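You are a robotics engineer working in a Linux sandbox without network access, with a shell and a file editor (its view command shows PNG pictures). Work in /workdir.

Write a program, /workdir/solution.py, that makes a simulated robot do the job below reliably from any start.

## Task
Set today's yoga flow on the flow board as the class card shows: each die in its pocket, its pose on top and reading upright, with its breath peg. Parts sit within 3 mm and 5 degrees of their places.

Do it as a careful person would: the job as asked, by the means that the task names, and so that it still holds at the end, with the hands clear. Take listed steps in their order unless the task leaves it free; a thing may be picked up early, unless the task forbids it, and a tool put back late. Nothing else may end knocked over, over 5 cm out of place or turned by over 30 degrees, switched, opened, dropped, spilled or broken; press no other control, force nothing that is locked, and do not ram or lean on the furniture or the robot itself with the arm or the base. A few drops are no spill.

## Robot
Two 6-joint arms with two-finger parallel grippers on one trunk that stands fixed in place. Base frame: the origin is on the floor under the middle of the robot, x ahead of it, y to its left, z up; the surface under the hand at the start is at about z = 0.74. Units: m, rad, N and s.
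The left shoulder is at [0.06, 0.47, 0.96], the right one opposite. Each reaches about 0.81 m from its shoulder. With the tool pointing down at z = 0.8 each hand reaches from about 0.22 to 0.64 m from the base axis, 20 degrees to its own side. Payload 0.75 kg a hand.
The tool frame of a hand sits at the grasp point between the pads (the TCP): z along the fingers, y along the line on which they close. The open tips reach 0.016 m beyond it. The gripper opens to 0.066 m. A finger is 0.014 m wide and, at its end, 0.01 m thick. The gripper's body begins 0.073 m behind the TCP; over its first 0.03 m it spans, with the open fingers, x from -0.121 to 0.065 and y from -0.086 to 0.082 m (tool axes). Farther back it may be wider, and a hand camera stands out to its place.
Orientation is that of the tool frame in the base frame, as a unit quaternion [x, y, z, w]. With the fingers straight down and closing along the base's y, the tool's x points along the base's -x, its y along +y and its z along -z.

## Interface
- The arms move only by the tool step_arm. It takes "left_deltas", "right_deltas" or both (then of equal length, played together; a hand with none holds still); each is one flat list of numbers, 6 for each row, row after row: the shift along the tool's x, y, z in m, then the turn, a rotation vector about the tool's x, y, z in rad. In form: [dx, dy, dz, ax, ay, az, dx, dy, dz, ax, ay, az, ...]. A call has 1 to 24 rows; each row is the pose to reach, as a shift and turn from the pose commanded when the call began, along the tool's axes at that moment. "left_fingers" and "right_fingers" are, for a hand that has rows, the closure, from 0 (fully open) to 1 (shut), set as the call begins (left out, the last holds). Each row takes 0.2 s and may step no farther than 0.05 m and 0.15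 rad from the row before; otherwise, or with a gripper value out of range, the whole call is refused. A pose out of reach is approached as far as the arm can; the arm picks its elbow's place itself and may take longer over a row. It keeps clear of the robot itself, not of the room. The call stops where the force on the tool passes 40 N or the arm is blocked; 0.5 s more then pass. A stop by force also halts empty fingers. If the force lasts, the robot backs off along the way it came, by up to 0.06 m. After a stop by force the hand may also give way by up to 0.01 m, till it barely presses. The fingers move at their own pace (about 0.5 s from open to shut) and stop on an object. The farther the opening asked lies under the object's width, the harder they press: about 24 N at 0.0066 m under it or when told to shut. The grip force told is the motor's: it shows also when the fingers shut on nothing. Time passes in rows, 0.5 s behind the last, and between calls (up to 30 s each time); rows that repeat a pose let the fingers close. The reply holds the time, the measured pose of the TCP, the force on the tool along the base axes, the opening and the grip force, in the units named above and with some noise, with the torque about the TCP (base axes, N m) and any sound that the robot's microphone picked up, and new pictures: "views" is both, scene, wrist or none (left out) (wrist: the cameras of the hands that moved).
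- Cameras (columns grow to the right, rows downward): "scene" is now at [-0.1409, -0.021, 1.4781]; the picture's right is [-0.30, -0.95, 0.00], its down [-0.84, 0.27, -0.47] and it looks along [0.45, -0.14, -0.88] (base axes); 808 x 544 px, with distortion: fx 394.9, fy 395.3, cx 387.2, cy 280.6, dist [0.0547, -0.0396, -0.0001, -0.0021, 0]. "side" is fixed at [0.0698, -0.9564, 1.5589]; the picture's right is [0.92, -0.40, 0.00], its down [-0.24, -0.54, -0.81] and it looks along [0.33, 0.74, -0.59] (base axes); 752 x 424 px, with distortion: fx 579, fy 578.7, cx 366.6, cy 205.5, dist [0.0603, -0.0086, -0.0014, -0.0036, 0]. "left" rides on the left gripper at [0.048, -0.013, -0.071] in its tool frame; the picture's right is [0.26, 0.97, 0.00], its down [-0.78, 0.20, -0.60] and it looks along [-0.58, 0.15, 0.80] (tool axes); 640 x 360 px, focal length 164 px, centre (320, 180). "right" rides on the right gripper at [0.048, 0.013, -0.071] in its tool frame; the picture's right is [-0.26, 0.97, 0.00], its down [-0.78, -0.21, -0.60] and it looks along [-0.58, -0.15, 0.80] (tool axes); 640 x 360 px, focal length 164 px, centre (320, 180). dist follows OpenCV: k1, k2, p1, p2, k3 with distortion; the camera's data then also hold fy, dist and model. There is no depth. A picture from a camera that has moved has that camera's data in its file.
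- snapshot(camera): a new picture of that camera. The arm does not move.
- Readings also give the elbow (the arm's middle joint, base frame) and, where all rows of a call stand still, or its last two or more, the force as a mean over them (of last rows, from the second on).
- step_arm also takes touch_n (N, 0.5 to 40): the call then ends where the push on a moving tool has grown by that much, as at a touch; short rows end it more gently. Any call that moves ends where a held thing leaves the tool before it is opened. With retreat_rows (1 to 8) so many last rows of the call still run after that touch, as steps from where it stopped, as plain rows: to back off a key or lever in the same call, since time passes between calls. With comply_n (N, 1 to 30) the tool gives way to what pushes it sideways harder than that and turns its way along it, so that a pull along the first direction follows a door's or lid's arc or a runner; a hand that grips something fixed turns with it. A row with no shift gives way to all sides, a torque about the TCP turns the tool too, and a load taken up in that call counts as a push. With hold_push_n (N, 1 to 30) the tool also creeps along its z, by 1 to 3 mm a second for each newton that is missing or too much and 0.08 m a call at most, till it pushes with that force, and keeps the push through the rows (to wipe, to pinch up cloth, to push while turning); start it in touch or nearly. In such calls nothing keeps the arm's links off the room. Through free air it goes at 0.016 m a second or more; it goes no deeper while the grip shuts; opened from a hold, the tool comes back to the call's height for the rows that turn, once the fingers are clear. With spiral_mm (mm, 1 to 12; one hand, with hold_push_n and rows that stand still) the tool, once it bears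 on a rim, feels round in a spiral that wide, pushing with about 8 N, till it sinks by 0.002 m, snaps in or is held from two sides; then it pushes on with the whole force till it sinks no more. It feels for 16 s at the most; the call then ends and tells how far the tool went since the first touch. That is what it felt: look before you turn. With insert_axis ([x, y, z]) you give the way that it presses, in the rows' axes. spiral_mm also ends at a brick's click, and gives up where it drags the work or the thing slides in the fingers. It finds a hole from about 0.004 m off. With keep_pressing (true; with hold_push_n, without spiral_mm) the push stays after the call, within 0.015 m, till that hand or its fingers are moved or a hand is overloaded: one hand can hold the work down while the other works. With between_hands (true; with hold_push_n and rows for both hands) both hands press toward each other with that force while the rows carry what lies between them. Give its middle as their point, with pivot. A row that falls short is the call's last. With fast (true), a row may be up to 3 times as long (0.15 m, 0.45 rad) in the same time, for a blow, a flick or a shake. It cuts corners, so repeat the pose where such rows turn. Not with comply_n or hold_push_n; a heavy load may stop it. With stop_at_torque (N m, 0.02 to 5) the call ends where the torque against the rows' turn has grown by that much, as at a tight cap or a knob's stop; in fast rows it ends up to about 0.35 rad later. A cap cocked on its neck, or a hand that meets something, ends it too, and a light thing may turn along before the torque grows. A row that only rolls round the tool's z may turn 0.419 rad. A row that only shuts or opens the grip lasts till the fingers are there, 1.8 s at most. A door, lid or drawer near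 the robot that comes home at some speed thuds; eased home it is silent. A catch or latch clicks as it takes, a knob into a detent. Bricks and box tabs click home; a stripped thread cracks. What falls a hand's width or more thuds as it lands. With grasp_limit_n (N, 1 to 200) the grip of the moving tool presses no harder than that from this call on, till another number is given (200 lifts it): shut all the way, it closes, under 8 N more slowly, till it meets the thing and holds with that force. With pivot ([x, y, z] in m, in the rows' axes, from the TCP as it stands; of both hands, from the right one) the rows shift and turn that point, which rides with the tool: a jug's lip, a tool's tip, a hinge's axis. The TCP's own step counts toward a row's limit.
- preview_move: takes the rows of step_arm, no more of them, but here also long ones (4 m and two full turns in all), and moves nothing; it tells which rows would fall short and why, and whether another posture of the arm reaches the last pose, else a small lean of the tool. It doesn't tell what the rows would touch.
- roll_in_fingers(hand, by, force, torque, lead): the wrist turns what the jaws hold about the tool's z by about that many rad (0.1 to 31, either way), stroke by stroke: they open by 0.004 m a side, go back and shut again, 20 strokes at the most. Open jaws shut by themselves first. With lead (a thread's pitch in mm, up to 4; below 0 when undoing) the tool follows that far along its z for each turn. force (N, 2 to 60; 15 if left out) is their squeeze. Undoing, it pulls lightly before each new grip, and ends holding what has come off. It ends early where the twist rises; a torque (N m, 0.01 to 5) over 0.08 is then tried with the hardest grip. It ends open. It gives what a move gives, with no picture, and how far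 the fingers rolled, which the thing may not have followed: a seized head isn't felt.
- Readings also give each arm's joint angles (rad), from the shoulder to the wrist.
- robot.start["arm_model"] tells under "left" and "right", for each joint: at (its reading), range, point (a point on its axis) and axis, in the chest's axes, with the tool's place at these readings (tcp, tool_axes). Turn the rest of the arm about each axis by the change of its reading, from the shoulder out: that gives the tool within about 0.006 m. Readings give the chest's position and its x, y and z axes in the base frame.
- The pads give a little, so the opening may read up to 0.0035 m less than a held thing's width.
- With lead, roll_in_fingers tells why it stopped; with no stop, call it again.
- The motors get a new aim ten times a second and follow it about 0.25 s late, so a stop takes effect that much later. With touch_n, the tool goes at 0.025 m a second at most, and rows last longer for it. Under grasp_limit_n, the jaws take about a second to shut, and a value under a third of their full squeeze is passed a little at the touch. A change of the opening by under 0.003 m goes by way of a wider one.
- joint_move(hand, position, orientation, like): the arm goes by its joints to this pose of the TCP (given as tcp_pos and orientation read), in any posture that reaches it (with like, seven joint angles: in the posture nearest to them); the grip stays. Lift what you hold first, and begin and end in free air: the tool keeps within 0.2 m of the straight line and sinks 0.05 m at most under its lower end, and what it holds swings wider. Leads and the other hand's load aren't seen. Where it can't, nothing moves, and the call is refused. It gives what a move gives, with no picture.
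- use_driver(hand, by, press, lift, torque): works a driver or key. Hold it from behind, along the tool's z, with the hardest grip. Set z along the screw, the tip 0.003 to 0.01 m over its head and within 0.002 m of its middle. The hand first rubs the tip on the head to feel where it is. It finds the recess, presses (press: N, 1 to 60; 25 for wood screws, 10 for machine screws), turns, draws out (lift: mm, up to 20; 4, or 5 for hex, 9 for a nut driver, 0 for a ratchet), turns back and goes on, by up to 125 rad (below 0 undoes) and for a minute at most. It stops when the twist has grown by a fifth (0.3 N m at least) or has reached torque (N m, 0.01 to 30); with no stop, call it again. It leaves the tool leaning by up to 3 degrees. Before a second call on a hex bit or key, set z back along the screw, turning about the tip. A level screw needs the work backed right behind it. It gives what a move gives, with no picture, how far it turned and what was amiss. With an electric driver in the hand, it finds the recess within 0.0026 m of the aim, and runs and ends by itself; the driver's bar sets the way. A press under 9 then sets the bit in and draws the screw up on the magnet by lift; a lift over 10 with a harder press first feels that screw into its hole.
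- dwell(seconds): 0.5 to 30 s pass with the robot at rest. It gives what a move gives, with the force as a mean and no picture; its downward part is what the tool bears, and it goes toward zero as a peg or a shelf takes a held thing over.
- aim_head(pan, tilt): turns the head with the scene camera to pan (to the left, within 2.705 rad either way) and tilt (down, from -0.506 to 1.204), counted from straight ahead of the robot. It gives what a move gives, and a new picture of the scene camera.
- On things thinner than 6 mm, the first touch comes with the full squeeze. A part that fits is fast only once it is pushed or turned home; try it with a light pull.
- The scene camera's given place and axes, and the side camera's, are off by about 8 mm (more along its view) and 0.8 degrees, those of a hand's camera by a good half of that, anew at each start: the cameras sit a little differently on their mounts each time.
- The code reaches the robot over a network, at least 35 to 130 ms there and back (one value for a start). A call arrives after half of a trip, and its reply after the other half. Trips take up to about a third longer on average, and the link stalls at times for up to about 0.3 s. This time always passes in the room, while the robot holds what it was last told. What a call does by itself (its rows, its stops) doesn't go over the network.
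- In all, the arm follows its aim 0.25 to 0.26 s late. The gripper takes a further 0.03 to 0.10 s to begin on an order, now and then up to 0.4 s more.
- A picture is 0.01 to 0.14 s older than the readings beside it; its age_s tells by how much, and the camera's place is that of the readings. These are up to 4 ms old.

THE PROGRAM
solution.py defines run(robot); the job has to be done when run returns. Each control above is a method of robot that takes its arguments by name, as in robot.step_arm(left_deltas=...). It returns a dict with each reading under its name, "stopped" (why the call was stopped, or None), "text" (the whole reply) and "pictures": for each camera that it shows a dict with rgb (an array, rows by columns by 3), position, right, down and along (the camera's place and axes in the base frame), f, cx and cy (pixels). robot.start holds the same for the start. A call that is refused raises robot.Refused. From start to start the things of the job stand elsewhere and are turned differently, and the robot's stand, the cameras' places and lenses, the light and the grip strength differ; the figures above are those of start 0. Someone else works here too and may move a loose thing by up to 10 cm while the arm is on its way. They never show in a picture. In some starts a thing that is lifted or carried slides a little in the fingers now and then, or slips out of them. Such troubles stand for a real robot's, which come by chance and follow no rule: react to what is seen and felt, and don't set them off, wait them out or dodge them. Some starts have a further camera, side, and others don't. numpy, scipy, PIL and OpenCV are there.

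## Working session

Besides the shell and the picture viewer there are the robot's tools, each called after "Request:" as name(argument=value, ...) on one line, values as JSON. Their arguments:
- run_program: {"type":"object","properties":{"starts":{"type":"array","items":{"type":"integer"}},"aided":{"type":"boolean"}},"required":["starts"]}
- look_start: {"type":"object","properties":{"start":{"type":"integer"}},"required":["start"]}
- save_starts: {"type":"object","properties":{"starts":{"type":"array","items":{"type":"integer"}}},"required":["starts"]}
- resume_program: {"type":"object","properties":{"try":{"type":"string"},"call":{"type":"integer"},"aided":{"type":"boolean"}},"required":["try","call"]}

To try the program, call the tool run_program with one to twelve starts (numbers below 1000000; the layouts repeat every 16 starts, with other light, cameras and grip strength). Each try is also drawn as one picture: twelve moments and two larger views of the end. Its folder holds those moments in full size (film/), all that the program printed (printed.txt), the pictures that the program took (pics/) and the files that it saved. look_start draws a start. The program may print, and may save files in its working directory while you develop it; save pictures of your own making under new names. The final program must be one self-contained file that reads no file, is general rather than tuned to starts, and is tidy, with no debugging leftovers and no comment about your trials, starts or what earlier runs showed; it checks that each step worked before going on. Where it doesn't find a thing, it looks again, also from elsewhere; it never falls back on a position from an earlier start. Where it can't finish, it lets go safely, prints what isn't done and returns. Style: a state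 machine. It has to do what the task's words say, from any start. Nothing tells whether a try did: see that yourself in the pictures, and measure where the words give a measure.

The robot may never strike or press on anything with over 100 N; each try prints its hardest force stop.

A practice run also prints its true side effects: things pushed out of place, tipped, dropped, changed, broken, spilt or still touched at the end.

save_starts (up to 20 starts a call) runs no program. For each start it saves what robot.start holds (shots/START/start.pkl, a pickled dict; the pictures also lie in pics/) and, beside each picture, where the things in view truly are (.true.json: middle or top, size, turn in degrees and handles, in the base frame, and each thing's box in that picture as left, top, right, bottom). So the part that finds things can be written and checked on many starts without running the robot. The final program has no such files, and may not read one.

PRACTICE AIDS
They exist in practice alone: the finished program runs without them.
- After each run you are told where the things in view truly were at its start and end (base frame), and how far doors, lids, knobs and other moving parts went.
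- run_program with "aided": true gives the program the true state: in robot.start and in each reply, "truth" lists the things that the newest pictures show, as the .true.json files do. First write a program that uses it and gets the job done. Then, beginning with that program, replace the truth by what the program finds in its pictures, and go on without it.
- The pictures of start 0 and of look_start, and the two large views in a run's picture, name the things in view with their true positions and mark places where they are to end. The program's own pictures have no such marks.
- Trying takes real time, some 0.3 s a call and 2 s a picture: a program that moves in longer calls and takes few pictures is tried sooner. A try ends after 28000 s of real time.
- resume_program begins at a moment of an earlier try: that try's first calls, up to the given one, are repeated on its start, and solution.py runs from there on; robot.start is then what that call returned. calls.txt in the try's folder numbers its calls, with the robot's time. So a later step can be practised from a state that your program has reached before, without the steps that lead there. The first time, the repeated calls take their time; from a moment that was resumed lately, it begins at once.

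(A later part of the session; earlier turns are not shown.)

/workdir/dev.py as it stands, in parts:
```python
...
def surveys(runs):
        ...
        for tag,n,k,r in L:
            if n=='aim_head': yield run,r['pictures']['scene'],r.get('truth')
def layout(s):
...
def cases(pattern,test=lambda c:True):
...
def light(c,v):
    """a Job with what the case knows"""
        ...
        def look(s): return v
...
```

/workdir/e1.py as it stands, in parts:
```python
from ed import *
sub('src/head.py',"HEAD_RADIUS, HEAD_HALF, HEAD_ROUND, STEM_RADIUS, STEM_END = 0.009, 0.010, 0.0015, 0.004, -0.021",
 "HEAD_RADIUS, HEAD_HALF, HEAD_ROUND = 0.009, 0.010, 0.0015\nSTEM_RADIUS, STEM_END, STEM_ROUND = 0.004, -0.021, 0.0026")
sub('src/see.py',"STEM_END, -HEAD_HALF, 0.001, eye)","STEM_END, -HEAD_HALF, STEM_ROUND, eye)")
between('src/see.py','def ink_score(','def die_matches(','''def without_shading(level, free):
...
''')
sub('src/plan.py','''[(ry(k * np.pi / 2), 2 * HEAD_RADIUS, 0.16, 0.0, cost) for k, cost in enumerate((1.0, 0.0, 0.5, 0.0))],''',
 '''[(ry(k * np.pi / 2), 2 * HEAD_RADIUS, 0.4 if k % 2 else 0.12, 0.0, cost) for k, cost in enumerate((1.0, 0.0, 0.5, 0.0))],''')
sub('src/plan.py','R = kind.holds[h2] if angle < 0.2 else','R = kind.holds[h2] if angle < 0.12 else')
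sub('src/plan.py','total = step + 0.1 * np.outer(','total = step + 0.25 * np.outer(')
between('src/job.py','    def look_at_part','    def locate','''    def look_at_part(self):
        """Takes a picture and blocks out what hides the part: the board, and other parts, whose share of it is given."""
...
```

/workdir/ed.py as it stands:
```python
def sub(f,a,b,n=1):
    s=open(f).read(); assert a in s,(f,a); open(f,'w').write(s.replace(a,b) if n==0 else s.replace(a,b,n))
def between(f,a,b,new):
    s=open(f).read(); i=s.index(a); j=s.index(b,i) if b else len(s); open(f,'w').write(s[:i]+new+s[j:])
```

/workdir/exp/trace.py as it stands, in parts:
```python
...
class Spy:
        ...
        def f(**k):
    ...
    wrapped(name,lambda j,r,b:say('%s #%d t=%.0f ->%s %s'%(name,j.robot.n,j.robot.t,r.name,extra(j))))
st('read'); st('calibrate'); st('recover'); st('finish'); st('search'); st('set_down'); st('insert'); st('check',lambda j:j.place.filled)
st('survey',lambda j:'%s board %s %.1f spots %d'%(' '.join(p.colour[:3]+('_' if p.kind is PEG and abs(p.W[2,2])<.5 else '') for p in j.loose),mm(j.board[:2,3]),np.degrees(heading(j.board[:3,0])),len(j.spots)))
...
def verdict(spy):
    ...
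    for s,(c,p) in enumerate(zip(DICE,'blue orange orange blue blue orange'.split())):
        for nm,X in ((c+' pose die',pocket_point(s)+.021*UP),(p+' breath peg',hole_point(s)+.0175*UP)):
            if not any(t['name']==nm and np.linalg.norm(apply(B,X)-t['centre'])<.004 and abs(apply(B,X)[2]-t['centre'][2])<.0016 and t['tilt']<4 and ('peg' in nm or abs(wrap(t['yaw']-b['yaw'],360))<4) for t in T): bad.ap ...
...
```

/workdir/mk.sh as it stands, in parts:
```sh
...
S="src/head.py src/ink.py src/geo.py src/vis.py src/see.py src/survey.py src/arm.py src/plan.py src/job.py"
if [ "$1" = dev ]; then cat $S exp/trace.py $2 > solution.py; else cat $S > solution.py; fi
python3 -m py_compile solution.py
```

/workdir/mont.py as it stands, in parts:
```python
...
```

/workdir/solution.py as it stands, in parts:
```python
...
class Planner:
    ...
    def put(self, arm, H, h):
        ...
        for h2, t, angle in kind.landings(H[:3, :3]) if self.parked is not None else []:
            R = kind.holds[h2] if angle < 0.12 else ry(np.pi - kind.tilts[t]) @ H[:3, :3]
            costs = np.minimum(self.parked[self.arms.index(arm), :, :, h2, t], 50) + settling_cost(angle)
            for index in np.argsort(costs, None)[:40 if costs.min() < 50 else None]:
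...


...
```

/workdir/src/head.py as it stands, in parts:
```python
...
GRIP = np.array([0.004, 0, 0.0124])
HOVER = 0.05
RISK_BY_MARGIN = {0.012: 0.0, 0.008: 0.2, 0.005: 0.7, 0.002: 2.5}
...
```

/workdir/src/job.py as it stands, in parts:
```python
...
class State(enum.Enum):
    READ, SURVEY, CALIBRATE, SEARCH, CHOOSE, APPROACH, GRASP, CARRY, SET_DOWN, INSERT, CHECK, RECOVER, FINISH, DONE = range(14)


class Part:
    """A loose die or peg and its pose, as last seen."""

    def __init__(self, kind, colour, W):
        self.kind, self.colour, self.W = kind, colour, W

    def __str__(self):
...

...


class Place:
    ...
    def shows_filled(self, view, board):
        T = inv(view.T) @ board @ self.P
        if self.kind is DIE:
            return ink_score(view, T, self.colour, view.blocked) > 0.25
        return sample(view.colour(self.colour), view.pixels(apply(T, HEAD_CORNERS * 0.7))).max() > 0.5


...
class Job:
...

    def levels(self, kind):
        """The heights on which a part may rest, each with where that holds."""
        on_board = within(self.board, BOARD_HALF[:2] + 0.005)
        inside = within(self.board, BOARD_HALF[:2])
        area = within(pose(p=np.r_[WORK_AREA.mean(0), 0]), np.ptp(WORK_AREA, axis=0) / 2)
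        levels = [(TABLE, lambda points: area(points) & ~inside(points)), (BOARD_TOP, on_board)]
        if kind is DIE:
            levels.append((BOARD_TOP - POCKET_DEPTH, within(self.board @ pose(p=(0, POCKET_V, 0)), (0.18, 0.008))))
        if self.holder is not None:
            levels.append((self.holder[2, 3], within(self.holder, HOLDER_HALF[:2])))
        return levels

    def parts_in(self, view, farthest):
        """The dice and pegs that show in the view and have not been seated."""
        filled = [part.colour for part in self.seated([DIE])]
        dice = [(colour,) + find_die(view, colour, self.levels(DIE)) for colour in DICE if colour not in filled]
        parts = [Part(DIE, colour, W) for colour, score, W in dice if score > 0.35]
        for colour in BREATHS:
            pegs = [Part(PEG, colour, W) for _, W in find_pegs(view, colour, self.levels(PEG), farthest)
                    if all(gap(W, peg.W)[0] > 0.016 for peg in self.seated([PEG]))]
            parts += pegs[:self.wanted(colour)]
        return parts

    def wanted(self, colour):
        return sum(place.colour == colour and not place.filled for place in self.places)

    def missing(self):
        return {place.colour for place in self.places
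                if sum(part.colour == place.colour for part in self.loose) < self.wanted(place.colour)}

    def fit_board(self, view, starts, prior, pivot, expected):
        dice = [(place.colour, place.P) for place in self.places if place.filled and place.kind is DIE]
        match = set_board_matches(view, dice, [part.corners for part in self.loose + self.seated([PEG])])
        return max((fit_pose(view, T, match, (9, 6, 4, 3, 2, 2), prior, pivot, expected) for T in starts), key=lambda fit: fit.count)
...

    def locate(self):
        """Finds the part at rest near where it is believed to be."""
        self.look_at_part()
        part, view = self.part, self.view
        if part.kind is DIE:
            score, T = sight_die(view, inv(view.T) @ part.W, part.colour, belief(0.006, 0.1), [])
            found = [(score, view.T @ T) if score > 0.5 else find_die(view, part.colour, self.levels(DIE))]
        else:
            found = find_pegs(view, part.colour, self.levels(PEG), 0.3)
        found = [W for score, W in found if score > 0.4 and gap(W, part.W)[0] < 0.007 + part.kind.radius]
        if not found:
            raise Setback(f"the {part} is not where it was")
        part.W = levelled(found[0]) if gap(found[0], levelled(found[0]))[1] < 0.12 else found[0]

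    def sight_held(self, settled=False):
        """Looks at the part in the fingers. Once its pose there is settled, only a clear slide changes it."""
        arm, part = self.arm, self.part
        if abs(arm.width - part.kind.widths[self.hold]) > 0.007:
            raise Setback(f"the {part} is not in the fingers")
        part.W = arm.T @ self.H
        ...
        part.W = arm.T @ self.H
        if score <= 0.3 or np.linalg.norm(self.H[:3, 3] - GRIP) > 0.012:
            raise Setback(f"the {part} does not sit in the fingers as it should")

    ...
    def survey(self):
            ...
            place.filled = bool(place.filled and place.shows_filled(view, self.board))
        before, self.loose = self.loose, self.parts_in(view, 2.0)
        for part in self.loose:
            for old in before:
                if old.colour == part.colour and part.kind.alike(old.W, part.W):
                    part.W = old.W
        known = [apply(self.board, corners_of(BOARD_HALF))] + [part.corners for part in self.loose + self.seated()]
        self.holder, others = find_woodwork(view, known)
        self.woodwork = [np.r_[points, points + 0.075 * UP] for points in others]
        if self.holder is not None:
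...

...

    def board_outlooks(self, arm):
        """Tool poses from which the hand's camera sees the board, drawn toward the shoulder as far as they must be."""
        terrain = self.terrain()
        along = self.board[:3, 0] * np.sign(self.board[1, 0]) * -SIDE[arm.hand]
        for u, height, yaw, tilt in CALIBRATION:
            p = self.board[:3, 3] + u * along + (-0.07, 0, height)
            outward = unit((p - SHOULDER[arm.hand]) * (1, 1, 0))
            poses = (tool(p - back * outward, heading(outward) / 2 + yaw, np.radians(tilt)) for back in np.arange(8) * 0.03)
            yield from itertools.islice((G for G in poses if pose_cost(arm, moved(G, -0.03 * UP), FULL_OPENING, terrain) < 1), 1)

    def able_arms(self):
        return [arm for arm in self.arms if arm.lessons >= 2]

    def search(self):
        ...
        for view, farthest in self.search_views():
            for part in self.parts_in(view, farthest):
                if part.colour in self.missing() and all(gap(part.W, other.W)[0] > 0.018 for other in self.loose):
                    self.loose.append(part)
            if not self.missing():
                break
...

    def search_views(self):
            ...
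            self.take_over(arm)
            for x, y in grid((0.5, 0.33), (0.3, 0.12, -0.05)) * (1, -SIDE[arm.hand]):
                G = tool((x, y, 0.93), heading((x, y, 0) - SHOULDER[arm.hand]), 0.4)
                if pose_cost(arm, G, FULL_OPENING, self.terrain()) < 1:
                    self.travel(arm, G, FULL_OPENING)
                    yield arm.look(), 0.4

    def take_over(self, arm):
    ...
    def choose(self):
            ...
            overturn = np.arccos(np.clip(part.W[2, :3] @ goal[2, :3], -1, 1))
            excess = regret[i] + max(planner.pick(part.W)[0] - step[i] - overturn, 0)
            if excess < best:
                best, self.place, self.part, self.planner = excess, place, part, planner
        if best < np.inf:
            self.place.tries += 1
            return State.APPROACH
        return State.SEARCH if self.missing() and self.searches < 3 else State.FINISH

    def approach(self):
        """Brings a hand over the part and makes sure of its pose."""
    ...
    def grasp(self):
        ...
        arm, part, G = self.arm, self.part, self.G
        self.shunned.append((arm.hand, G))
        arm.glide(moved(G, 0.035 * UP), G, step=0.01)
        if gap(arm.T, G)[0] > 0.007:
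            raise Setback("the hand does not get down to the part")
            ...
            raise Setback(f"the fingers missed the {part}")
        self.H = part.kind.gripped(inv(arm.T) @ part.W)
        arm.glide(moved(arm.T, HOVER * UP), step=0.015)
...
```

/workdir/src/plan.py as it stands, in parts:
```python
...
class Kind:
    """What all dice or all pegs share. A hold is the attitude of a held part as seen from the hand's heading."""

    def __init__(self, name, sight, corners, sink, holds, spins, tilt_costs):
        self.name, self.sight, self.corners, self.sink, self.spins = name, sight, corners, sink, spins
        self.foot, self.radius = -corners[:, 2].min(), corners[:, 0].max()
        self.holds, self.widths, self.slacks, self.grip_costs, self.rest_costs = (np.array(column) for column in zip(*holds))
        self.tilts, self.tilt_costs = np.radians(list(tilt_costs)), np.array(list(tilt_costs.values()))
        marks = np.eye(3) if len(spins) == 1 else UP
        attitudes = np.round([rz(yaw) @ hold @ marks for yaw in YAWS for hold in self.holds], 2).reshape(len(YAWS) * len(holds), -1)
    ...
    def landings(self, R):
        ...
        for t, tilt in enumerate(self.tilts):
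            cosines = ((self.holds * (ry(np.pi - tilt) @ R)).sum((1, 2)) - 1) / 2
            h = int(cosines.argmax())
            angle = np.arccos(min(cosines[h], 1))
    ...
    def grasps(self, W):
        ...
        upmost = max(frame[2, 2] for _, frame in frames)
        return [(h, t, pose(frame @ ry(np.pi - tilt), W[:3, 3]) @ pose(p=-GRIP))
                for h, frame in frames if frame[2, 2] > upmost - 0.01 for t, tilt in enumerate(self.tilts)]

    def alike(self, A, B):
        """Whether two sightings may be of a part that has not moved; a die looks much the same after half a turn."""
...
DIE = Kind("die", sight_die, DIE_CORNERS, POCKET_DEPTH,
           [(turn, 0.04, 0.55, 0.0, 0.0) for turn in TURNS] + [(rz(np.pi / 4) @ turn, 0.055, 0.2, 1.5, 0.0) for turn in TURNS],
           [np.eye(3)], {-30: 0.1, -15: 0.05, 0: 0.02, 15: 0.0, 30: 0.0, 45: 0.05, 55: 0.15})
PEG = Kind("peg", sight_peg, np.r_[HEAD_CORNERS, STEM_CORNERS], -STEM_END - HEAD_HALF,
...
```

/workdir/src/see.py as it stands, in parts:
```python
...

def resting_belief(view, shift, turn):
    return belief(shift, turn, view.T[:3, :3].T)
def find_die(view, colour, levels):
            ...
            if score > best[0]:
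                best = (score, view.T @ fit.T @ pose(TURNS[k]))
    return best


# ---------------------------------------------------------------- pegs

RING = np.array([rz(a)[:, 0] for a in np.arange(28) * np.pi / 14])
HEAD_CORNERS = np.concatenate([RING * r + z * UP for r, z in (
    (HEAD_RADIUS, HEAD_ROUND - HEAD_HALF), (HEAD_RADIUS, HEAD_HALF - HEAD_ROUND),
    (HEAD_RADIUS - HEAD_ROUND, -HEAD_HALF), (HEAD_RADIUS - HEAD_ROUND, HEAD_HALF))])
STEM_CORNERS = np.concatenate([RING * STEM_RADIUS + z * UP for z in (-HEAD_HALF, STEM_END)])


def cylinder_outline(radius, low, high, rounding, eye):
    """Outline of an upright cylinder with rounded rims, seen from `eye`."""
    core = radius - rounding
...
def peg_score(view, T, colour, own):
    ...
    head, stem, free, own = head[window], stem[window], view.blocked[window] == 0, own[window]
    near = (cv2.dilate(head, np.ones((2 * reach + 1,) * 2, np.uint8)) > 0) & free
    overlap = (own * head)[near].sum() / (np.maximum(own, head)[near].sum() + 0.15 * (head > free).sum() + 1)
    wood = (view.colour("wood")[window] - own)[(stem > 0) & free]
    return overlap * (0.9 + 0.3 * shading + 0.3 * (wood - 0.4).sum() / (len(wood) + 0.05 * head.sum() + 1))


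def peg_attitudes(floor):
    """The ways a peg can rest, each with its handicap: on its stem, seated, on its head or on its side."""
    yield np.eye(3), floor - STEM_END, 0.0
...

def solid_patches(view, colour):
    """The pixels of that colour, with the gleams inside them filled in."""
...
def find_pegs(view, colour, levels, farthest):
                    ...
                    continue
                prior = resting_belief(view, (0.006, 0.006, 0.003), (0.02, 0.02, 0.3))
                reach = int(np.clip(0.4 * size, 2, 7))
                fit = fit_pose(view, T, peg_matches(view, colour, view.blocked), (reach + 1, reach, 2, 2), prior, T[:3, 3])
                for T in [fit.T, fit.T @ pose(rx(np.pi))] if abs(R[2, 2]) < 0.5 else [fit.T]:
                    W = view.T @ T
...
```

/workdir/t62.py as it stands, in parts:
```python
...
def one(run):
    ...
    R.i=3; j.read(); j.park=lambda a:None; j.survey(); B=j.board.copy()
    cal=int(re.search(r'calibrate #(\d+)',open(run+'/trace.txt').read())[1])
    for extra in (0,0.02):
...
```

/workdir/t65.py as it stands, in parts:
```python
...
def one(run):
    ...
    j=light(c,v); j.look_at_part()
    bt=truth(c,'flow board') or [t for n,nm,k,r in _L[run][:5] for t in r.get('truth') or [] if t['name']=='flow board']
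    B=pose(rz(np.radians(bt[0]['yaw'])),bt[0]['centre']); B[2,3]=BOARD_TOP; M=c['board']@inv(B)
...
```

View /workdir/v/a.png

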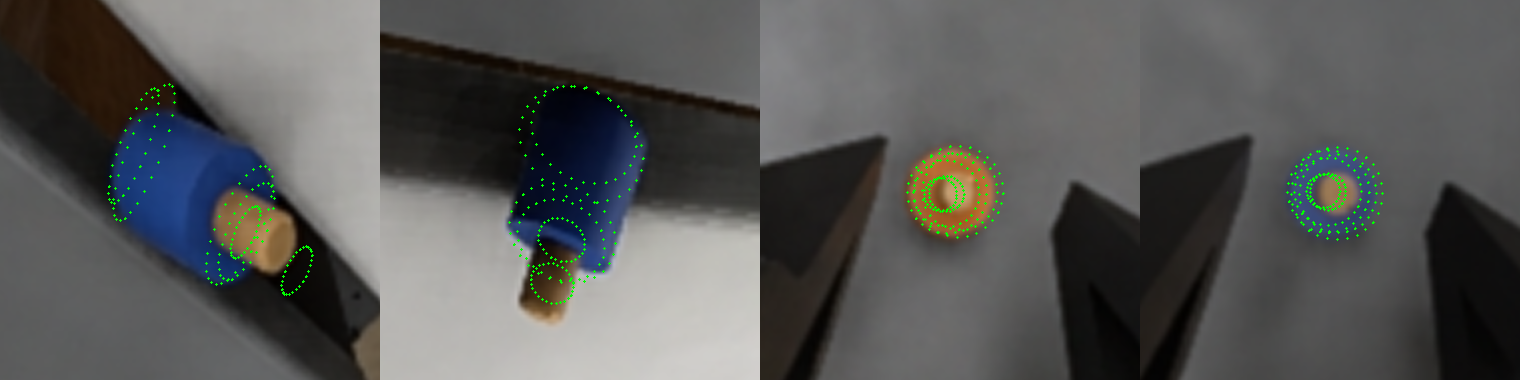

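```bash
cd /workdir; cp -r src src_015; python3 - <<'E'
from ed import *
# ---- seeing
sub('src/see.py','''    near = (cv2.dilate(head, np.ones((2 * reach + 1,) * 2, np.uint8)) > 0) & free
    overlap = (own * head)[near].sum() / (np.maximum(own, head)[near].sum() + 0.15 * (head > free).sum() + 1)
    wood = (view.colour("wood")[window] - own)[(stem > 0) & free]
''','''    wood = view.colour("wood")[window] - view.colour(colour)[window]
    near = (cv2.dilate(head, np.ones((2 * reach + 1,) * 2, np.uint8)) > 0) & free & (stem * wood < 0.5)
    overlap = (own * head)[near].sum() / (np.maximum(own, head)[near].sum() + 0.15 * (head > free).sum() + 1)
    wood = wood[(stem > 0) & free]
''')
between('src/see.py','def peg_attitudes','def solid_patches','''def peg_attitudes(floor, near):
    """The ways a peg can rest, each with its handicap: on its stem, seated, on its head, on its side or aslant."""
    yield np.eye(3), floor - STEM_END, 0.0
    if floor == BOARD_TOP:
        yield np.eye(3), floor + HEAD_HALF, 0.0
    yield rx(np.pi), floor + HEAD_HALF, 0.1 if near else 0.2
    for yaw in np.arange(6) * np.pi / 6:
        yield rz(yaw) @ ry(np.pi / 2), floor + HEAD_RADIUS, 0.12
    for yaw, slant in grid(np.arange(8) * np.pi / 4, (0.4, 1.0)) if near else []:
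        yield rz(yaw) @ ry(slant), floor + HEAD_HALF, 0.25


''')
sub('src/see.py','peg_attitudes(floor):\n                W','peg_attitudes(floor, view.T[2, 3] < TABLE + NEAR):\n                W')
sub('src/see.py','''                prior = resting_belief(view, (0.006, 0.006, 0.003), (0.02, 0.02, 0.3))
''','''                aslant = 0.1 < abs(R[2, 2]) < 0.99
                prior = resting_belief(view, (0.006, 0.006, 0.003), (0.3, 0.3, 0.3) if aslant else (0.02, 0.02, 0.3))
''')
sub('src/see.py','if abs(R[2, 2]) < 0.5 else','if abs(R[2, 2]) < 0.99 else')
sub('src/head.py','HOVER = 0.05','HOVER, NEAR = 0.05, 0.22')
sub('src/see.py','''                best = (score, view.T @ fit.T @ pose(TURNS[k]))
    return best
''','''                best = (score, view.T @ fit.T @ pose(TURNS[k]))
    return best


def find_tilted_die(view, colour, allowed):
    """The same for a die that has fallen and leans on something; its place is surer than its attitude."""
    best = (0.0, None)
    for uv, radius, _ in patch_middles(solid_patches(view, colour)):
        place = view.on_plane(uv, BOARD_TOP + 0.01)
        if 0.4 < radius * apply(inv(view.T), place)[2] / (DIE_HALF * view.f[0]) < 1.6 and allowed(place):
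            score, W = search_die(view, colour, place)
            if score > max(best[0], 0.55):
                best = (score, pose(W[:3, :3], view.on_plane(view.project(W[:3, 3]), place[2])))
    return best
''')
# ---- planning
sub('src/plan.py','''        self.holds, self.widths, self.slacks, self.grip_costs, self.rest_costs = (np.array(column) for column in zip(*holds))
''','''        self.holds, self.grips, self.widths, self.slacks, self.grip_costs, self.rest_costs = map(np.array, zip(*holds))
        self.round = len(spins) > 1
''')
sub('src/plan.py','marks = np.eye(3) if len(spins) == 1 else UP','marks = UP if self.round else np.eye(3)')
sub('src/plan.py','''            cosines = ((self.holds * (ry(np.pi - tilt) @ R)).sum((1, 2)) - 1) / 2
''','''            agreement = (self.holds * (ry(np.pi - tilt) @ R)).sum(1)
            cosines = agreement[:, 2] if self.round else (agreement.sum(1) - 1) / 2
''')
sub('src/plan.py','W[:3, 3]) @ pose(p=-GRIP))\n                for h, frame','W[:3, 3]) @ pose(p=-self.grips[h]))\n                for h, frame')
between('src/plan.py','    def alike','    def resting','''    def squared(self, R, h):
        """The attitude of hold h that is nearest to R."""
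        return rot(np.cross(R[:, 2], self.holds[h, :, 2])) @ R if self.round else self.holds[h]

    def gripped(self, H, h):
        """The pose in the tool that the closing fingers give a part: between them, and a peg square to them."""
        axis = unit(H[:3, 2] * (1, 0, 1))
        R = ry(np.arctan2(axis[0], axis[2])) if self.round and abs(H[1, 2]) < 0.7 else H[:3, :3]
        return pose(R, (H[0, 3], self.grips[h, 1], H[2, 3]))

''')
sub('src/plan.py','''           [(turn, 0.04, 0.55, 0.0, 0.0) for turn in TURNS] + [(rz(np.pi / 4) @ turn, 0.055, 0.2, 1.5, 0.0) for turn in TURNS],
''','''           [(turn, GRIP, 0.04, 0.55, 0.0, 0.0) for turn in TURNS]
           + [(rz(np.pi / 4) @ turn, GRIP, 0.055, 0.2, 1.5, 0.0) for turn in TURNS],
''')
sub('src/plan.py','''           [(ry(k * np.pi / 2), 2 * HEAD_RADIUS, 0.4 if k % 2 else 0.12, 0.0, cost) for k, cost in enumerate((1.0, 0.0, 0.5, 0.0))],
''','''           [(ry(k * np.pi / 2), GRIP, 0.018, 0.4 if k % 2 else 0.12, 0.0, cost) for k, cost in enumerate((1.0, 0.0, 0.5, 0.0))]
           + [(rx(s * np.pi / 2), GRIP - (0, s * 0.0055, 0), 0.031, 0.4, 0.8, 0.0) for s in (-1, 1)]
           + [(ry(s * np.pi / 2), GRIP + (0, 0, out), 0.017, 0.4, 450 * out, 0.0) for s in (-1, 1) for out in (0.007, 0.0085)],
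''')
sub('src/plan.py','''    """What all dice or all pegs share. A hold is the attitude of a held part as seen from the hand's heading."""
''','''    """What all dice or all pegs share.

    A hold has the attitude of the part as seen from the hand's heading, its place in the tool, its width, the angle by
    which it may settle when let go, and the costs of gripping and of leaving it so."""
''')
sub('src/plan.py','''            R = kind.holds[h2] if angle < 0.12 else ry(np.pi - kind.tilts[t]) @ H[:3, :3]
''','''            R = ry(np.pi - kind.tilts[t]) @ H[:3, :3]
            R = kind.squared(R, h2) if angle < 0.12 else R
''')
# ---- job
sub('src/job.py','READ, SURVEY, CALIBRATE, SEARCH, CHOOSE, APPROACH, GRASP, CARRY, SET_DOWN, INSERT, CHECK, RECOVER, FINISH, DONE = range(14)',
 'READ, SURVEY, CALIBRATE, SEARCH, CHOOSE, INSPECT, APPROACH, GRASP = range(8)\n    CARRY, SET_DOWN, INSERT, CHECK, RECOVER, FINISH, DONE = range(8, 15)')
sub('src/job.py','''    """A loose die or peg and its pose, as last seen."""

    def __init__(self, kind, colour, W):
        self.kind, self.colour, self.W = kind, colour, W
''','''    """A loose die or peg, its pose, and the distance from which that was seen (without limit once it is in doubt)."""

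    def __init__(self, kind, colour, W, distance=np.inf):
        self.kind, self.colour, self.W, self.distance = kind, colour, W, distance
''')
sub('src/job.py','''        T = inv(view.T) @ board @ self.P
        if self.kind is DIE:
            return ink_score(view, T, self.colour, view.blocked) > 0.25
''','''        T = inv(view.T) @ board @ self.P
        if self.kind is DIE:
            shifts = grid(*[np.linspace(-0.004, 0.004, 5)] * 2, [0])
            return max(ink_score(view, moved(T, shift), self.colour, view.blocked) for shift in shifts) > 0.35
''')
between('src/job.py','    def levels','    def wanted','''    def levels(self, kind):
        """The heights on which a part may rest, each with where that holds."""
        inside = within(self.board, BOARD_HALF[:2])
        area = within(pose(p=np.r_[WORK_AREA.mean(0), 0]), np.ptp(WORK_AREA, axis=0) / 2)
        levels = [(TABLE, lambda points: area(points) & ~inside(points)), (BOARD_TOP, within(self.board, BOARD_HALF[:2] + 0.005))]
        pockets = [within(self.board @ place.P, POCKET_HALF + 0.008 - kind.radius)
                   for place in self.places if place.kind is DIE and not place.filled]
        if pockets:
            levels.append((BOARD_TOP - POCKET_DEPTH, lambda points: np.any([pocket(points) for pocket in pockets], 0)))
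        if self.holder is not None:
            levels.append((self.holder[2, 3], within(self.holder, HOLDER_HALF[:2])))
        return levels

    def parts_in(self, view, farthest):
        """The dice and pegs that show in the view and have not been seated."""
        found = []
        for colour in filter(self.wanted, DICE):
            score, W = find_die(view, colour, self.levels(DIE))
            if score < 0.35:
                score, W = find_tilted_die(view, colour, within(self.board, BOARD_HALF[:2] + 0.04))
            found += [(DIE, colour, W)] * int(score >= 0.35)
        for colour in filter(self.wanted, BREATHS):
            found += [(PEG, colour, W) for _, W in find_pegs(view, colour, self.levels(PEG), farthest)
                      if all(gap(W, peg.W)[0] > 0.016 for peg in self.seated([PEG]))][:self.wanted(colour)]
        return [Part(kind, colour, W, gap(W, view.T)[0]) for kind, colour, W in found]

    def take_in(self, parts):
        """Adds those of the parts that are missing and do not lie where one is known already."""
        for part in parts:
            if part.colour in self.missing() and all(gap(part.W, other.W)[0] > 0.016 for other in self.loose):
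                self.loose.append(part)

''')
between('src/job.py','    def locate','    def sight_held','''    def locate(self):
        """Finds the part at rest near where it is believed to be."""
        self.look_at_part()
        part, view = self.part, self.view
        if part.kind is DIE:
            score, T = sight_die(view, inv(view.T) @ part.W, part.colour, belief(0.006, 0.1), [])
            found = [(score, view.T @ T)] if score > 0.6 else sorted(
                (find_die(view, part.colour, self.levels(DIE)), search_die(view, part.colour, part.W[:3, 3])), key=lambda die: -die[0])
        else:
            found = find_pegs(view, part.colour, self.levels(PEG), 0.3)
        others = [other for other in self.loose + self.seated() if other is not part and other.colour == part.colour]
        found = [W for score, W in found if score > 0.4 and gap(W, part.W)[0] < min([0.03] + [gap(W, other.W)[0] for other in others])]
        if not found:
            part.distance = np.inf
            raise Setback(f"the {part} is not where it was")
        part.W = levelled(found[0]) if gap(found[0], levelled(found[0]))[1] < 0.12 else found[0]
        part.distance = gap(part.W, view.T)[0]

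''')
sub('src/job.py','''        before, self.loose = self.loose, self.parts_in(view, 2.0)
        for part in self.loose:
            for old in before:
                if old.colour == part.colour and part.kind.alike(old.W, part.W):
                    part.W = old.W
''','''        known, self.loose = [part for part in self.loose if part.distance < 2 * NEAR], []
        for part in self.parts_in(view, 2.0):
            same = [old for old in known if old.colour == part.colour
                    and np.linalg.norm(view.project(old.W[:3, 3]) - view.project(part.W[:3, 3])) < 4]
            self.take_in(same[:1] or [part])
        self.take_in(known)
''')
sub('src/job.py','''        known = [apply(self.board, corners_of(BOARD_HALF))] + [part.corners for part in self.loose + self.seated()]
        self.holder, others = find_woodwork(view, known)
''','''        bodies = [apply(self.board, corners_of(BOARD_HALF))] + [part.corners for part in self.loose + self.seated()]
        self.holder, others = find_woodwork(view, bodies)
''')
between('src/job.py','    def board_outlooks','    def able_arms','''    def board_outlooks(self, arm):
        along = self.board[:3, 0] * np.sign(self.board[1, 0]) * -SIDE[arm.hand]
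        for u, height, yaw, tilt in CALIBRATION:
            yield from self.outlook(arm, self.board[:3, 3] + u * along + (-0.07, 0, height), yaw, tilt)

    def outlook(self, arm, place, yaw, tilt, farthest=0.22):
        """The tool pose at this place, drawn toward the shoulder as far as it must be, as a list that is empty if there is none."""
        terrain, outward = self.terrain(), unit((place - SHOULDER[arm.hand]) * (1, 1, 0))
        poses = (tool(place - back * outward, heading(outward) / 2 + yaw, np.radians(tilt)) for back in np.arange(0, farthest, 0.03))
        return list(itertools.islice((G for G in poses if pose_cost(arm, moved(G, -0.03 * UP), FULL_OPENING, terrain) < 1), 1))

''')
sub('src/job.py','''            for part in self.parts_in(view, farthest):
                if part.colour in self.missing() and all(gap(part.W, other.W)[0] > 0.018 for other in self.loose):
                    self.loose.append(part)
''','''            self.take_in(self.parts_in(view, farthest))
''')
sub('src/job.py','''            for x, y in grid((0.5, 0.33), (0.3, 0.12, -0.05)) * (1, -SIDE[arm.hand]):
                G = tool((x, y, 0.93), heading((x, y, 0) - SHOULDER[arm.hand]), 0.4)
                if pose_cost(arm, G, FULL_OPENING, self.terrain()) < 1:
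                    self.travel(arm, G, FULL_OPENING)
                    yield arm.look(), 0.4
''','''            for place in grid((0.6, 0.36), (0.3, 0.15, 0.0), [0.9]) * (1, -SIDE[arm.hand], 1):
                for G in self.outlook(arm, place, 0.4 * SIDE[arm.hand], 20):
                    self.travel(arm, G, FULL_OPENING)
                    yield arm.look(), 2 * NEAR
''')
sub('src/job.py','''            excess = regret[i] + max(planner.pick(part.W)[0] - step[i] - overturn, 0)
            if excess < best:
                best, self.place, self.part, self.planner = excess, place, part, planner
        if best < np.inf:
            self.place.tries += 1
            return State.APPROACH
''','''            cost = planner.pick(part.W)[0]
            excess = regret[i] + (20 if cost == np.inf and part.distance > NEAR else max(cost - step[i] - overturn, 0))
            if excess < best:
                best, self.place, self.part, self.planner, planned = excess, place, part, planner, cost < np.inf
        if best < np.inf:
            self.place.tries += 1
            return State.APPROACH if planned else State.INSPECT
''')
sub('src/job.py','''    def approach(self):''','''    def inspect(self):
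        """Takes a closer look at a part for which, as seen from afar, there is no way."""
        place = self.part.W[:3, 3] + 0.08 * UP
        for arm in sorted(self.able_arms(), key=lambda arm: np.linalg.norm(place - SHOULDER[arm.hand])):
            for G in self.outlook(arm, place, 0.0, 20, 0.1):
                self.take_over(arm)
                self.travel(arm, G, 0.04)
                self.locate()
                return State.SURVEY if self.is_seated() else State.CHOOSE
        raise Setback(f"the {self.part} is out of reach")

    def approach(self):''')
sub('src/job.py','''        self.shunned.append((arm.hand, G))
''','''        self.shunned.append((arm.hand, G))
        part.distance = np.inf
''')
sub('src/job.py','part.kind.gripped(inv(arm.T) @ part.W)','part.kind.gripped(inv(arm.T) @ part.W, self.hold)')
sub('src/job.py','self.H[:3, 3] - GRIP) > 0.012','self.H[:3, 3] - part.kind.grips[self.hold]) > 0.012')
sub('exp/trace.py',"st('read');","st('read'); st('inspect');")
E
time python3 t65.py '015_*'; python3 t62.py | cut -c1-120
```

```text
198 185 lying ok 72 min score ['0.74', '0.84', '0.85', '0.85', '0.86', '0.88', '0.88', '0.89']
015_start35 647 BAD 0.62 e [-0.  -0.5  0.3] tilt 90/144 gap 23
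015_start35 656 BAD 0.59 e [ 0.2 -1.2  1. ] tilt 90/144 gap 23
015_start35 665 BAD 0.61 e [ 0.1 -0.9  0.6] tilt 90/144 gap 23
015_start35 674 BAD 0.62 e [ 0.2 -0.9  0.4] tilt 90/144 gap 23
015_start35 718 BAD 0.62 e [ 0.3  1.7  0.1] tilt 90/144 gap 16
015_start35 726 BAD 0.60 e [ 0.2 -0.9  0.8] tilt 90/144 gap 22
015_start35 735 BAD 0.61 e [ 0.4 -1.   0.3] tilt 90/144 gap 22
015_start35 744 BAD 0.62 e [ 0.5 -1.1  0.7] tilt 90/144 gap 22
015_start35 798 BAD 0.58 e [ 0.3  2.3  0.7] tilt 90/144 gap 15
015_start35 820 BAD 0.59 e [-0.6  2.3  1. ] tilt 90/144 gap 14
015_start38 514 BAD 0.76 e [-1.9 -0.2  0.6] tilt 0/180 gap 11
015_start47 589 BAD 0.64 e [-0.3 -0.2  0.2] tilt 0/180 gap 11
015_start47 593 BAD 0.62 e [-0.2 -0.2 -0.2] tilt 0/180 gap 11
013_start28 | 88/30 90/5 85/2 87/3 | 90/32 87/4 86/2 90/10    | 88/48 88/5 85/3 87/3 | 91/51 87/3 86/2 90/10
013_start29 | 82/27 91/3 85/1 82/2 | 90/24 84/5 88/2 95/10    | 82/37 91/3 84/2 82/3 | 91/35 84/7 88/2 95/10
013_start33 | 82/18 87/2 86/1 87/1 | 89/15 84/5 88/1 80/0    | 82/4 87/2 84/0 87/1 | 90/5 84/4 88/1 80/1
013_start36 | 80/7 91/3 84/1 91/0 | 87/11 87/5 88/3 84/4    | 80/26 91/2 83/1 90/0 | 86/30 88/5 87/3 87/6
014_start29 | 82/28 88/2 85/0 82/1 | 90/24 83/6 88/2 86/5    | 82/37 88/2 86/1 82/1 | 90/34 83/7 88/3 86/5
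014_start34 | 82/21 89/4 87/1 90/1 | 82/22 88/2 83/1 89/1    | 82/35 90/5 86/2 91/1 | 82/32 89/2 84/1 88/1
014_start37 | 77/22 93/1 81/1 84/2 | 80/22 78/4 83/1 88/0    | 77/41 93/1 81/2 83/2 | 80/41 78/5 83/1 88/0
015_start35 | 82/14 91/3 84/1 90/2 | 91/12 85/4 83/2 89/1    | 82/34 92/4 84/1 90/2 | 90/29 84/5 83/2 89/1
015_start38 | 82/28 90/4 91/2 88/1 | 93/24 85/1 90/1 81/1    | 82/45 90/4 91/2 88/1 | 93/43 86/2 90/1 82/0
015_start39 | 82/24 89/3 86/4 92/2 | 93/12 88/2 87/1 90/0    | 82/29 88/3 85/4 92/2 | 94/22 89/2 88/1 90/1
015_start41 | 92/39 96/2 86/1 83/1 99/1 96/0 100/2 93/1 | 90/35 86/4 89/1 82/2    | 93/58 97/2 86/1 83/1 99/1 97/0 100/2
015_start42 | 82/4 87/2 82/1 88/1 | 88/5 87/2 85/1 89/1    | 82/22 86/2 82/2 88/0 | 88/21 86/2 85/2 89/1
015_start43 | 81/14 91/2 83/1 88/1 | 86/20 93/5 89/3 88/1    | 81/13 91/2 82/1 89/1 | 86/6 93/5 89/2 84/1
015_start46 | 86/8 91/3 86/2 87/2 | 83/13 84/0 82/1 87/1    | 85/13 90/3 85/2 86/2 | 83/21 83/1 82/1 87/1
015_start47 | 86/35 95/2 86/1 86/1 92/2 82/2 | 92/35 77/2 89/1 81/1    | 86/54 94/2 86/1 87/1 92/2 82/2 | 92/53 75/1 88/
real	1m55.654s
user	3m23.767s
sys	0m1.743s
```

```bash
cd /workdir; cat > t67.py <<'E'
from dev import *
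for a in sys.argv[1:]:
  run,n=a.split(':')
  for c,view in cases(run,lambda c:c['n']==int(n)):
    j=light(c,view); j.look_at_part(); colour=c['colour']; own=solid_patches(view,colour); print(a,'cam z',view.T[2,3])
    for uv,radius,area in patch_middles(own):
      if np.linalg.norm(uv-view.project(c['W'][:3,3]))>40: continue
      rows=[]
      for R,height,handicap in peg_attitudes(TABLE,True):
        W=pose(R,view.on_plane(uv,height)); T=inv(view.T)@W; size=HEAD_RADIUS*view.f[0]/T[2,3]
        aslant=0.1<abs(R[2,2])<.99; prior=resting_belief(view,(0.006,0.006,0.003),(0.3,0.3,0.3) if aslant else (0.02,0.02,0.3)); reach=int(np.clip(.4*size,2,7))
        fit=fit_pose(view,T,peg_matches(view,colour,view.blocked),(reach+1,reach,2,2),prior,T[:3,3])
        for T in [fit.T,fit.T@pose(rx(np.pi))] if abs(R[2,2])<.99 else [fit.T]:
            W=view.T@T; s=peg_score(view,T,colour,own); rows.append((s*(.7+.3*fit.support)-handicap-((W[2,3]-height)/.025)**2,s,fit.support,lit_from_above(view,T,view.blocked|peg_masks(view,T)[1]),W[2,3]*1e3,np.degrees(np.arccos(W[2,2])),radius/size))
      print(uv,radius)
      for r in sorted(rows)[::-1][:5]: print('   total %.2f score %.2f support %.2f shade %.2f z %.0f tilt %.0f ratio %.2f'%r)
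E
python3 t67.py 015_start47:589 015_start38:514 015_start35:647 015_start35:798
```

```text
015_start47:589 cam z 0.8967066515789679
[ 316.7  162.4] 9.892093467712403
   total 0.64 score 0.70 support 0.73 shade 0.18 z 761 tilt 0 ratio 0.91
   total 0.57 score 0.82 support 1.00 shade 0.21 z 751 tilt 1 ratio 0.99
   total 0.56 score 0.82 support 0.96 shade 0.21 z 751 tilt 3 ratio 0.99
   total 0.56 score 0.81 support 1.00 shade 0.20 z 750 tilt 10 ratio 0.99
   total 0.56 score 0.81 support 1.00 shade 0.18 z 751 tilt 7 ratio 0.99
015_start38:514 cam z 0.9003408651976269
[ 322.1  154.5] 10.843641090393067
   total 0.76 score 0.83 support 0.68 shade 0.31 z 761 tilt 0 ratio 1.02
   total 0.75 score 0.88 support 0.91 shade 0.77 z 751 tilt 180 ratio 1.11
   total 0.73 score 1.01 support 0.91 shade 0.65 z 751 tilt 5 ratio 1.11
   total 0.73 score 1.02 support 0.86 shade 0.70 z 751 tilt 2 ratio 1.11
   total 0.69 score 0.95 support 0.98 shade 0.35 z 751 tilt 10 ratio 1.11
015_start35:647 cam z 0.8585328008636064
[ 302.5   76.8] 3.8733511447906492
   total 0.21 score 0.28 support 0.14 shade -0.41 z 760 tilt 0 ratio 0.26
   total 0.11 score 0.31 support 0.16 shade -0.37 z 749 tilt 90 ratio 0.29
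   total 0.11 score 0.30 support 0.16 shade -0.07 z 749 tilt 90 ratio 0.29
   total 0.08 score 0.27 support 0.16 shade -0.17 z 749 tilt 90 ratio 0.29
   total 0.04 score 0.23 support 0.05 shade -0.34 z 749 tilt 90 ratio 0.29
015_start35:798 cam z 0.8290737403913337
[ 313.6   59.2] 13.993997383117676
   total 0.58 score 0.83 support 0.45 shade 0.55 z 749 tilt 90 ratio 0.95
   total 0.52 score 0.88 support 0.59 shade 0.65 z 749 tilt 124 ratio 0.93
   total 0.47 score 0.76 support 0.25 shade 0.67 z 749 tilt 90 ratio 0.95
   total 0.45 score 0.82 support 0.55 shade 0.46 z 750 tilt 30 ratio 0.93
   total 0.44 score 0.73 support 0.24 shade 0.77 z 750 tilt 90 ratio 0.95
```

```bash
cd /workdir; cat >> t67.py <<'E'
      for r in sorted(rows)[::-1]:
          if r[5]>130: print('   >total %.2f score %.2f support %.2f shade %.2f z %.0f tilt %.0f ratio %.2f'%r); break
      u=uv.astype(int); print(view.maps['hsv'][u[1],u[0]-12:u[0]+12:2].T*np.array([[1],[100],[1]])); print(view.colour('wood')[u[1],u[0]-12:u[0]+12:2],view.colour(colour)[u[1],u[0]-12:u[0]+12:2])
E
python3 t67.py 015_start47:589 015_start38:514 | grep -v "   total"
```

```text
015_start47:589 cam z 0.8967066515789679
[ 316.7  162.4] 9.892093467712403
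   >total 0.54 score 0.64 support 0.98 shade 0.43 z 751 tilt 180 ratio 0.99
[[ 229.1  225.5  224.2  225.6  238.7   27.3   31.6   31.5   31.1   24.2  238.3  225.2]
 [   8.9   37.1   47.3   48.3   25.9   35.9   44.6   46.4   46.5   31.1   26.6   49.9]
 [  78.5   95.6  123.7  122.4   95.3  118.9  153.4  151.4  149.8  140.   109.5  117.9]]
[ 0.  0.  0.  0.  0.  1.  1.  1.  1.  1.  0.  0.] [ 0.   0.4  1.   1.   0.8  0.   0.   0.   0.   0.   1.   1. ]
015_start38:514 cam z 0.9003408651976269
[ 322.1  154.5] 10.843641090393067
   >total 0.75 score 0.88 support 0.91 shade 0.77 z 751 tilt 180 ratio 1.11
[[  22.    22.9   23.9   24.3   27.1   32.    32.6   32.5   32.    29.2   25.5   23.6]
 [  26.8   56.6   67.3   68.2   68.2   53.1   42.8   44.2   45.2   60.4   69.7   54.9]
 [  97.3  147.7  169.   166.   136.   147.5  195.9  195.5  192.8  169.7  184.1  167.7]]
[ 0.6  1.   1.   1.   1.   1.   1.   1.   1.   1.   1.   1. ] [ 0.   1.   1.   1.   0.8  0.   0.   0.   0.   1.   1.   0.6]
```

```bash
cd /workdir; python3 - <<'E'
from ed import *
sub('src/see.py','''    near = (cv2.dilate(head, np.ones((2 * reach + 1,) * 2, np.uint8)) > 0) & free & (stem * wood < 0.5)
''','''    near = (cv2.dilate(head, np.ones((2 * reach + 1,) * 2, np.uint8)) > 0) & free
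    head, own = (part | (stem * wood > 0.5) for part in (head, own))
''')
sub('src/see.py','0.1 if near else 0.2','0.04 if near else 0.2')
sub('src/see.py','floor + HEAD_HALF, 0.25','floor + HEAD_HALF, 0.2')
E
python3 t65.py '01[345]_*'; cat t30.py | head -30
```

```text
408 403 lying ok 88 min score ['0.62', '0.63', '0.64', '0.64', '0.65', '0.65', '0.65', '0.74']
015_start35 718 BAD 0.63 e [ 0.3  1.7  0.1] tilt 90/144 gap 16
015_start35 726 BAD 0.61 e [ 0.2 -0.9  0.8] tilt 90/144 gap 22
015_start35 744 BAD 0.63 e [ 0.5 -1.1  0.7] tilt 90/144 gap 22
015_start35 798 BAD 0.59 e [ 0.3  2.3  0.7] tilt 90/144 gap 15
015_start35 820 BAD 0.60 e [-0.6  2.3  1. ] tilt 90/144 gap 14
from dev import *
inarea=lambda p:((p[...,:2]>WORK_AREA[0])&(p[...,:2]<WORK_AREA[1])).all(-1)
LV=[(TABLE,inarea)]; ims=[]
for run,p,truth in surveys(sorted(glob.glob(sys.argv[1]))):
    t0=time.time(); v=View(p,picture_pose(p)); v=View(p,picture_pose(p),table_gain(v))
    fits=find_board(v,.012); W=v.T@fits[0].T; B=levelled(W); B[2,3]=BOARD_TOP; B[:3,3]=v.on_plane(v.project(W[:3,3]),BOARD_TOP); v.T=B@inv(fits[0].T)
    tb=[t for t in truth if 'board' in t['name']][0]; Bt=pose(rz(np.radians(tb['yaw'])),tb['centre'][:2]+[BOARD_TOP]); C=Bt@inv(B)
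    print(run[-2:],[(f.count,round(f.support,2)) for f in fits],'board off',(B[:3,3]-Bt[:3,3])*1e3,np.degrees(rotvec(C[:3,:3])),'lean',np.degrees(rotvec(W[:3,:3]@B[:3,:3].T)),(W[2,3]-BOARD_TOP)*1e3)
    card,flow=read_card(v); print('  card',None if card is None else (card[:3,3]*1e3,' '.join('%s%d%s'%(c[:2],f,b[0]) for c,f,b in flow)))
    known=[apply(B,corners_of(BOARD_HALF))]; out='  '
    for c in DICE:
        s,W=find_die(v,c,LV); t=[t for t in truth if t['name'].startswith(c+' pose')][0]
        if W is None: out+=c+' NONE '; continue
        known.append(apply(W,DIE_CORNERS)); out+='%s %.2f %s %d; '%(c[:2],s,((C@W)[:2,3]-t['centre'][:2])*1e3,np.degrees(wrap(heading((C@levelled(W))[:3,np.abs(W[2,:3]).argmin()])-np.radians(t['yaw']),np.pi/2)))
    print(out); out='  '
    for c in BREATHS:
        for s,W in find_pegs(v,c,LV,2):
            known.append(apply(W,HEAD_CORNERS))
            e=min(((C@W)[:2,3]-t['centre'][:2] for t in truth if t['name'].startswith(c+' breath')),key=np.linalg.norm); out+='%s %.2f %s %d; '%(c[0],s,e*1e3,np.degrees(np.arccos(W[2,2])))
    print(out)
    h,others=find_woodwork(v,known); t=[t for t in layout(int(run.split('start')[1])) if 'holder' in t['name']][0]
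    print('  holder',None if h is None else (((C@h)[:2,3]-t['centre'][:2])*1e3,np.degrees(wrap(heading((C@h)[:3,0])-np.radians(t['yaw']),np.pi)).round(1)),[(o.min(0)[:2]*1e3,o.max(0)[:2]*1e3) for o in others],'%.1fs'%(time.time()-t0))
```

```bash
cd /workdir; cat > t68.py <<'E'
# every survey picture of the given runs: are all unseated parts found, and no others?
from dev import *
from multiprocessing import Pool
from runlog import Replay
import re
def one(run):
    cv2.setNumThreads(1)
    R=Replay(run); L=R.L; out=[]
    j=Job(R); j.arms[0].swing=j.arms[1].swing=lambda G:None
    R.i=3; j.read(); j.park=lambda a:None
    ns=[int(x) for x in re.findall(r'^survey #(\d+)',open(run+'/trace.txt').read(),re.M)][::int(sys.argv[2])]
    for i,(n,nm,k,r) in enumerate(L):
        if n in ns and nm=='aim_head':
            T=r['truth']; b=[t for t in T if t['name']=='flow board'][0]; B=pose(rz(np.radians(b['yaw'])),b['centre'][:2]+[BOARD_TOP]); rest=[t for t in T if 'pose die' in t['name'] or 'breath peg' in t['name']]
            for p in j.places:
                X=(B@p.P)[:3,3]-(0,0,.0055*(p.kind is PEG)); m=[t for t in rest if t['name'].startswith(p.colour) and np.linalg.norm(X-t['centre'])<.004 and t['tilt']<4]
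                p.filled=bool(m); rest=[t for t in rest if t not in m]
            was=[p.filled for p in j.places]; R.i=i; j.loose=[]; t0=time.time(); j.survey(); M=j.board@inv(B); s=''
            s+=''.join(' LOST:'+p.name for p,w in zip(j.places,was) if w and not p.filled)
            for p in j.loose:
                m=[t for t in rest if t['name'].startswith(p.colour) and np.linalg.norm(apply(M,np.array(t['centre']))-p.W[:3,3])<.03]
                if not m: s+=' GHOST:%s%s'%(p.colour,(p.W[:3,3]*1e3).astype(int))
                else:
                    m=min(m,key=lambda t:np.linalg.norm(apply(M,np.array(t['centre']))-p.W[:3,3])); rest.remove(m)
                    if p.kind is PEG and abs(np.degrees(np.arccos(p.W[2,2]))-m['tilt'])>30: s+=' att%d'%m['tilt']
            s+=''.join(' MISS:%s%s t%d'%(t['name'][:6],(np.array(t['centre'])*1e3).astype(int),t['tilt']) for t in rest)
            out.append((n,s))
    msg=run[5:]+' %d:'%len(out); last=None
    for n,s in out:
        key=re.sub(r'\d','',s)
        if s and key!=last: msg+='\n   #%d%s'%(n,s)
        last=key
    return msg
with Pool(2) as p: print('\n'.join(p.map(one,[r for r in sorted(glob.glob('runs/'+sys.argv[1])) if os.path.exists(r+'/trace.txt')],1)))
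E
time python3 t68.py '015_*' 2
```

```text
015_start35 17:
   #173 att90 MISS:blue b[ 209   39   55] t90
   #644 att144 att90 MISS:blue b[ 209   39   55] t90
015_start38 14:
   #416 att180
   #455 att90 att180
   #497 att180
015_start39 11:
015_start41 8:
   #76 att180
   #137 att180 att90
   #211 att90
015_start42 11:
   #253 att0
   #328 att90
015_start43 20:
   #555 GHOST:blue[ 514   96  786] MISS:blue b[ 454  289  755] t0
   #690 att90
015_start46 15:
   #4 att0 att0
   #72 att0 MISS:orange[ 414   59  755] t0
   #213 att0 att0
   #291 att0
   #391 MISS:orange[335 -21 755] t0
   #452 att90
   #533 att90 att0
   #567 att90 MISS:orange[ 295   27  755] t0
   #603 att90 att0
015_start47 17:
   #206 att180
   #411 att180
   #468 att180 att90
   #510 att180
real	4m8.311s
user	7m34.123s
sys	0m3.722s
```

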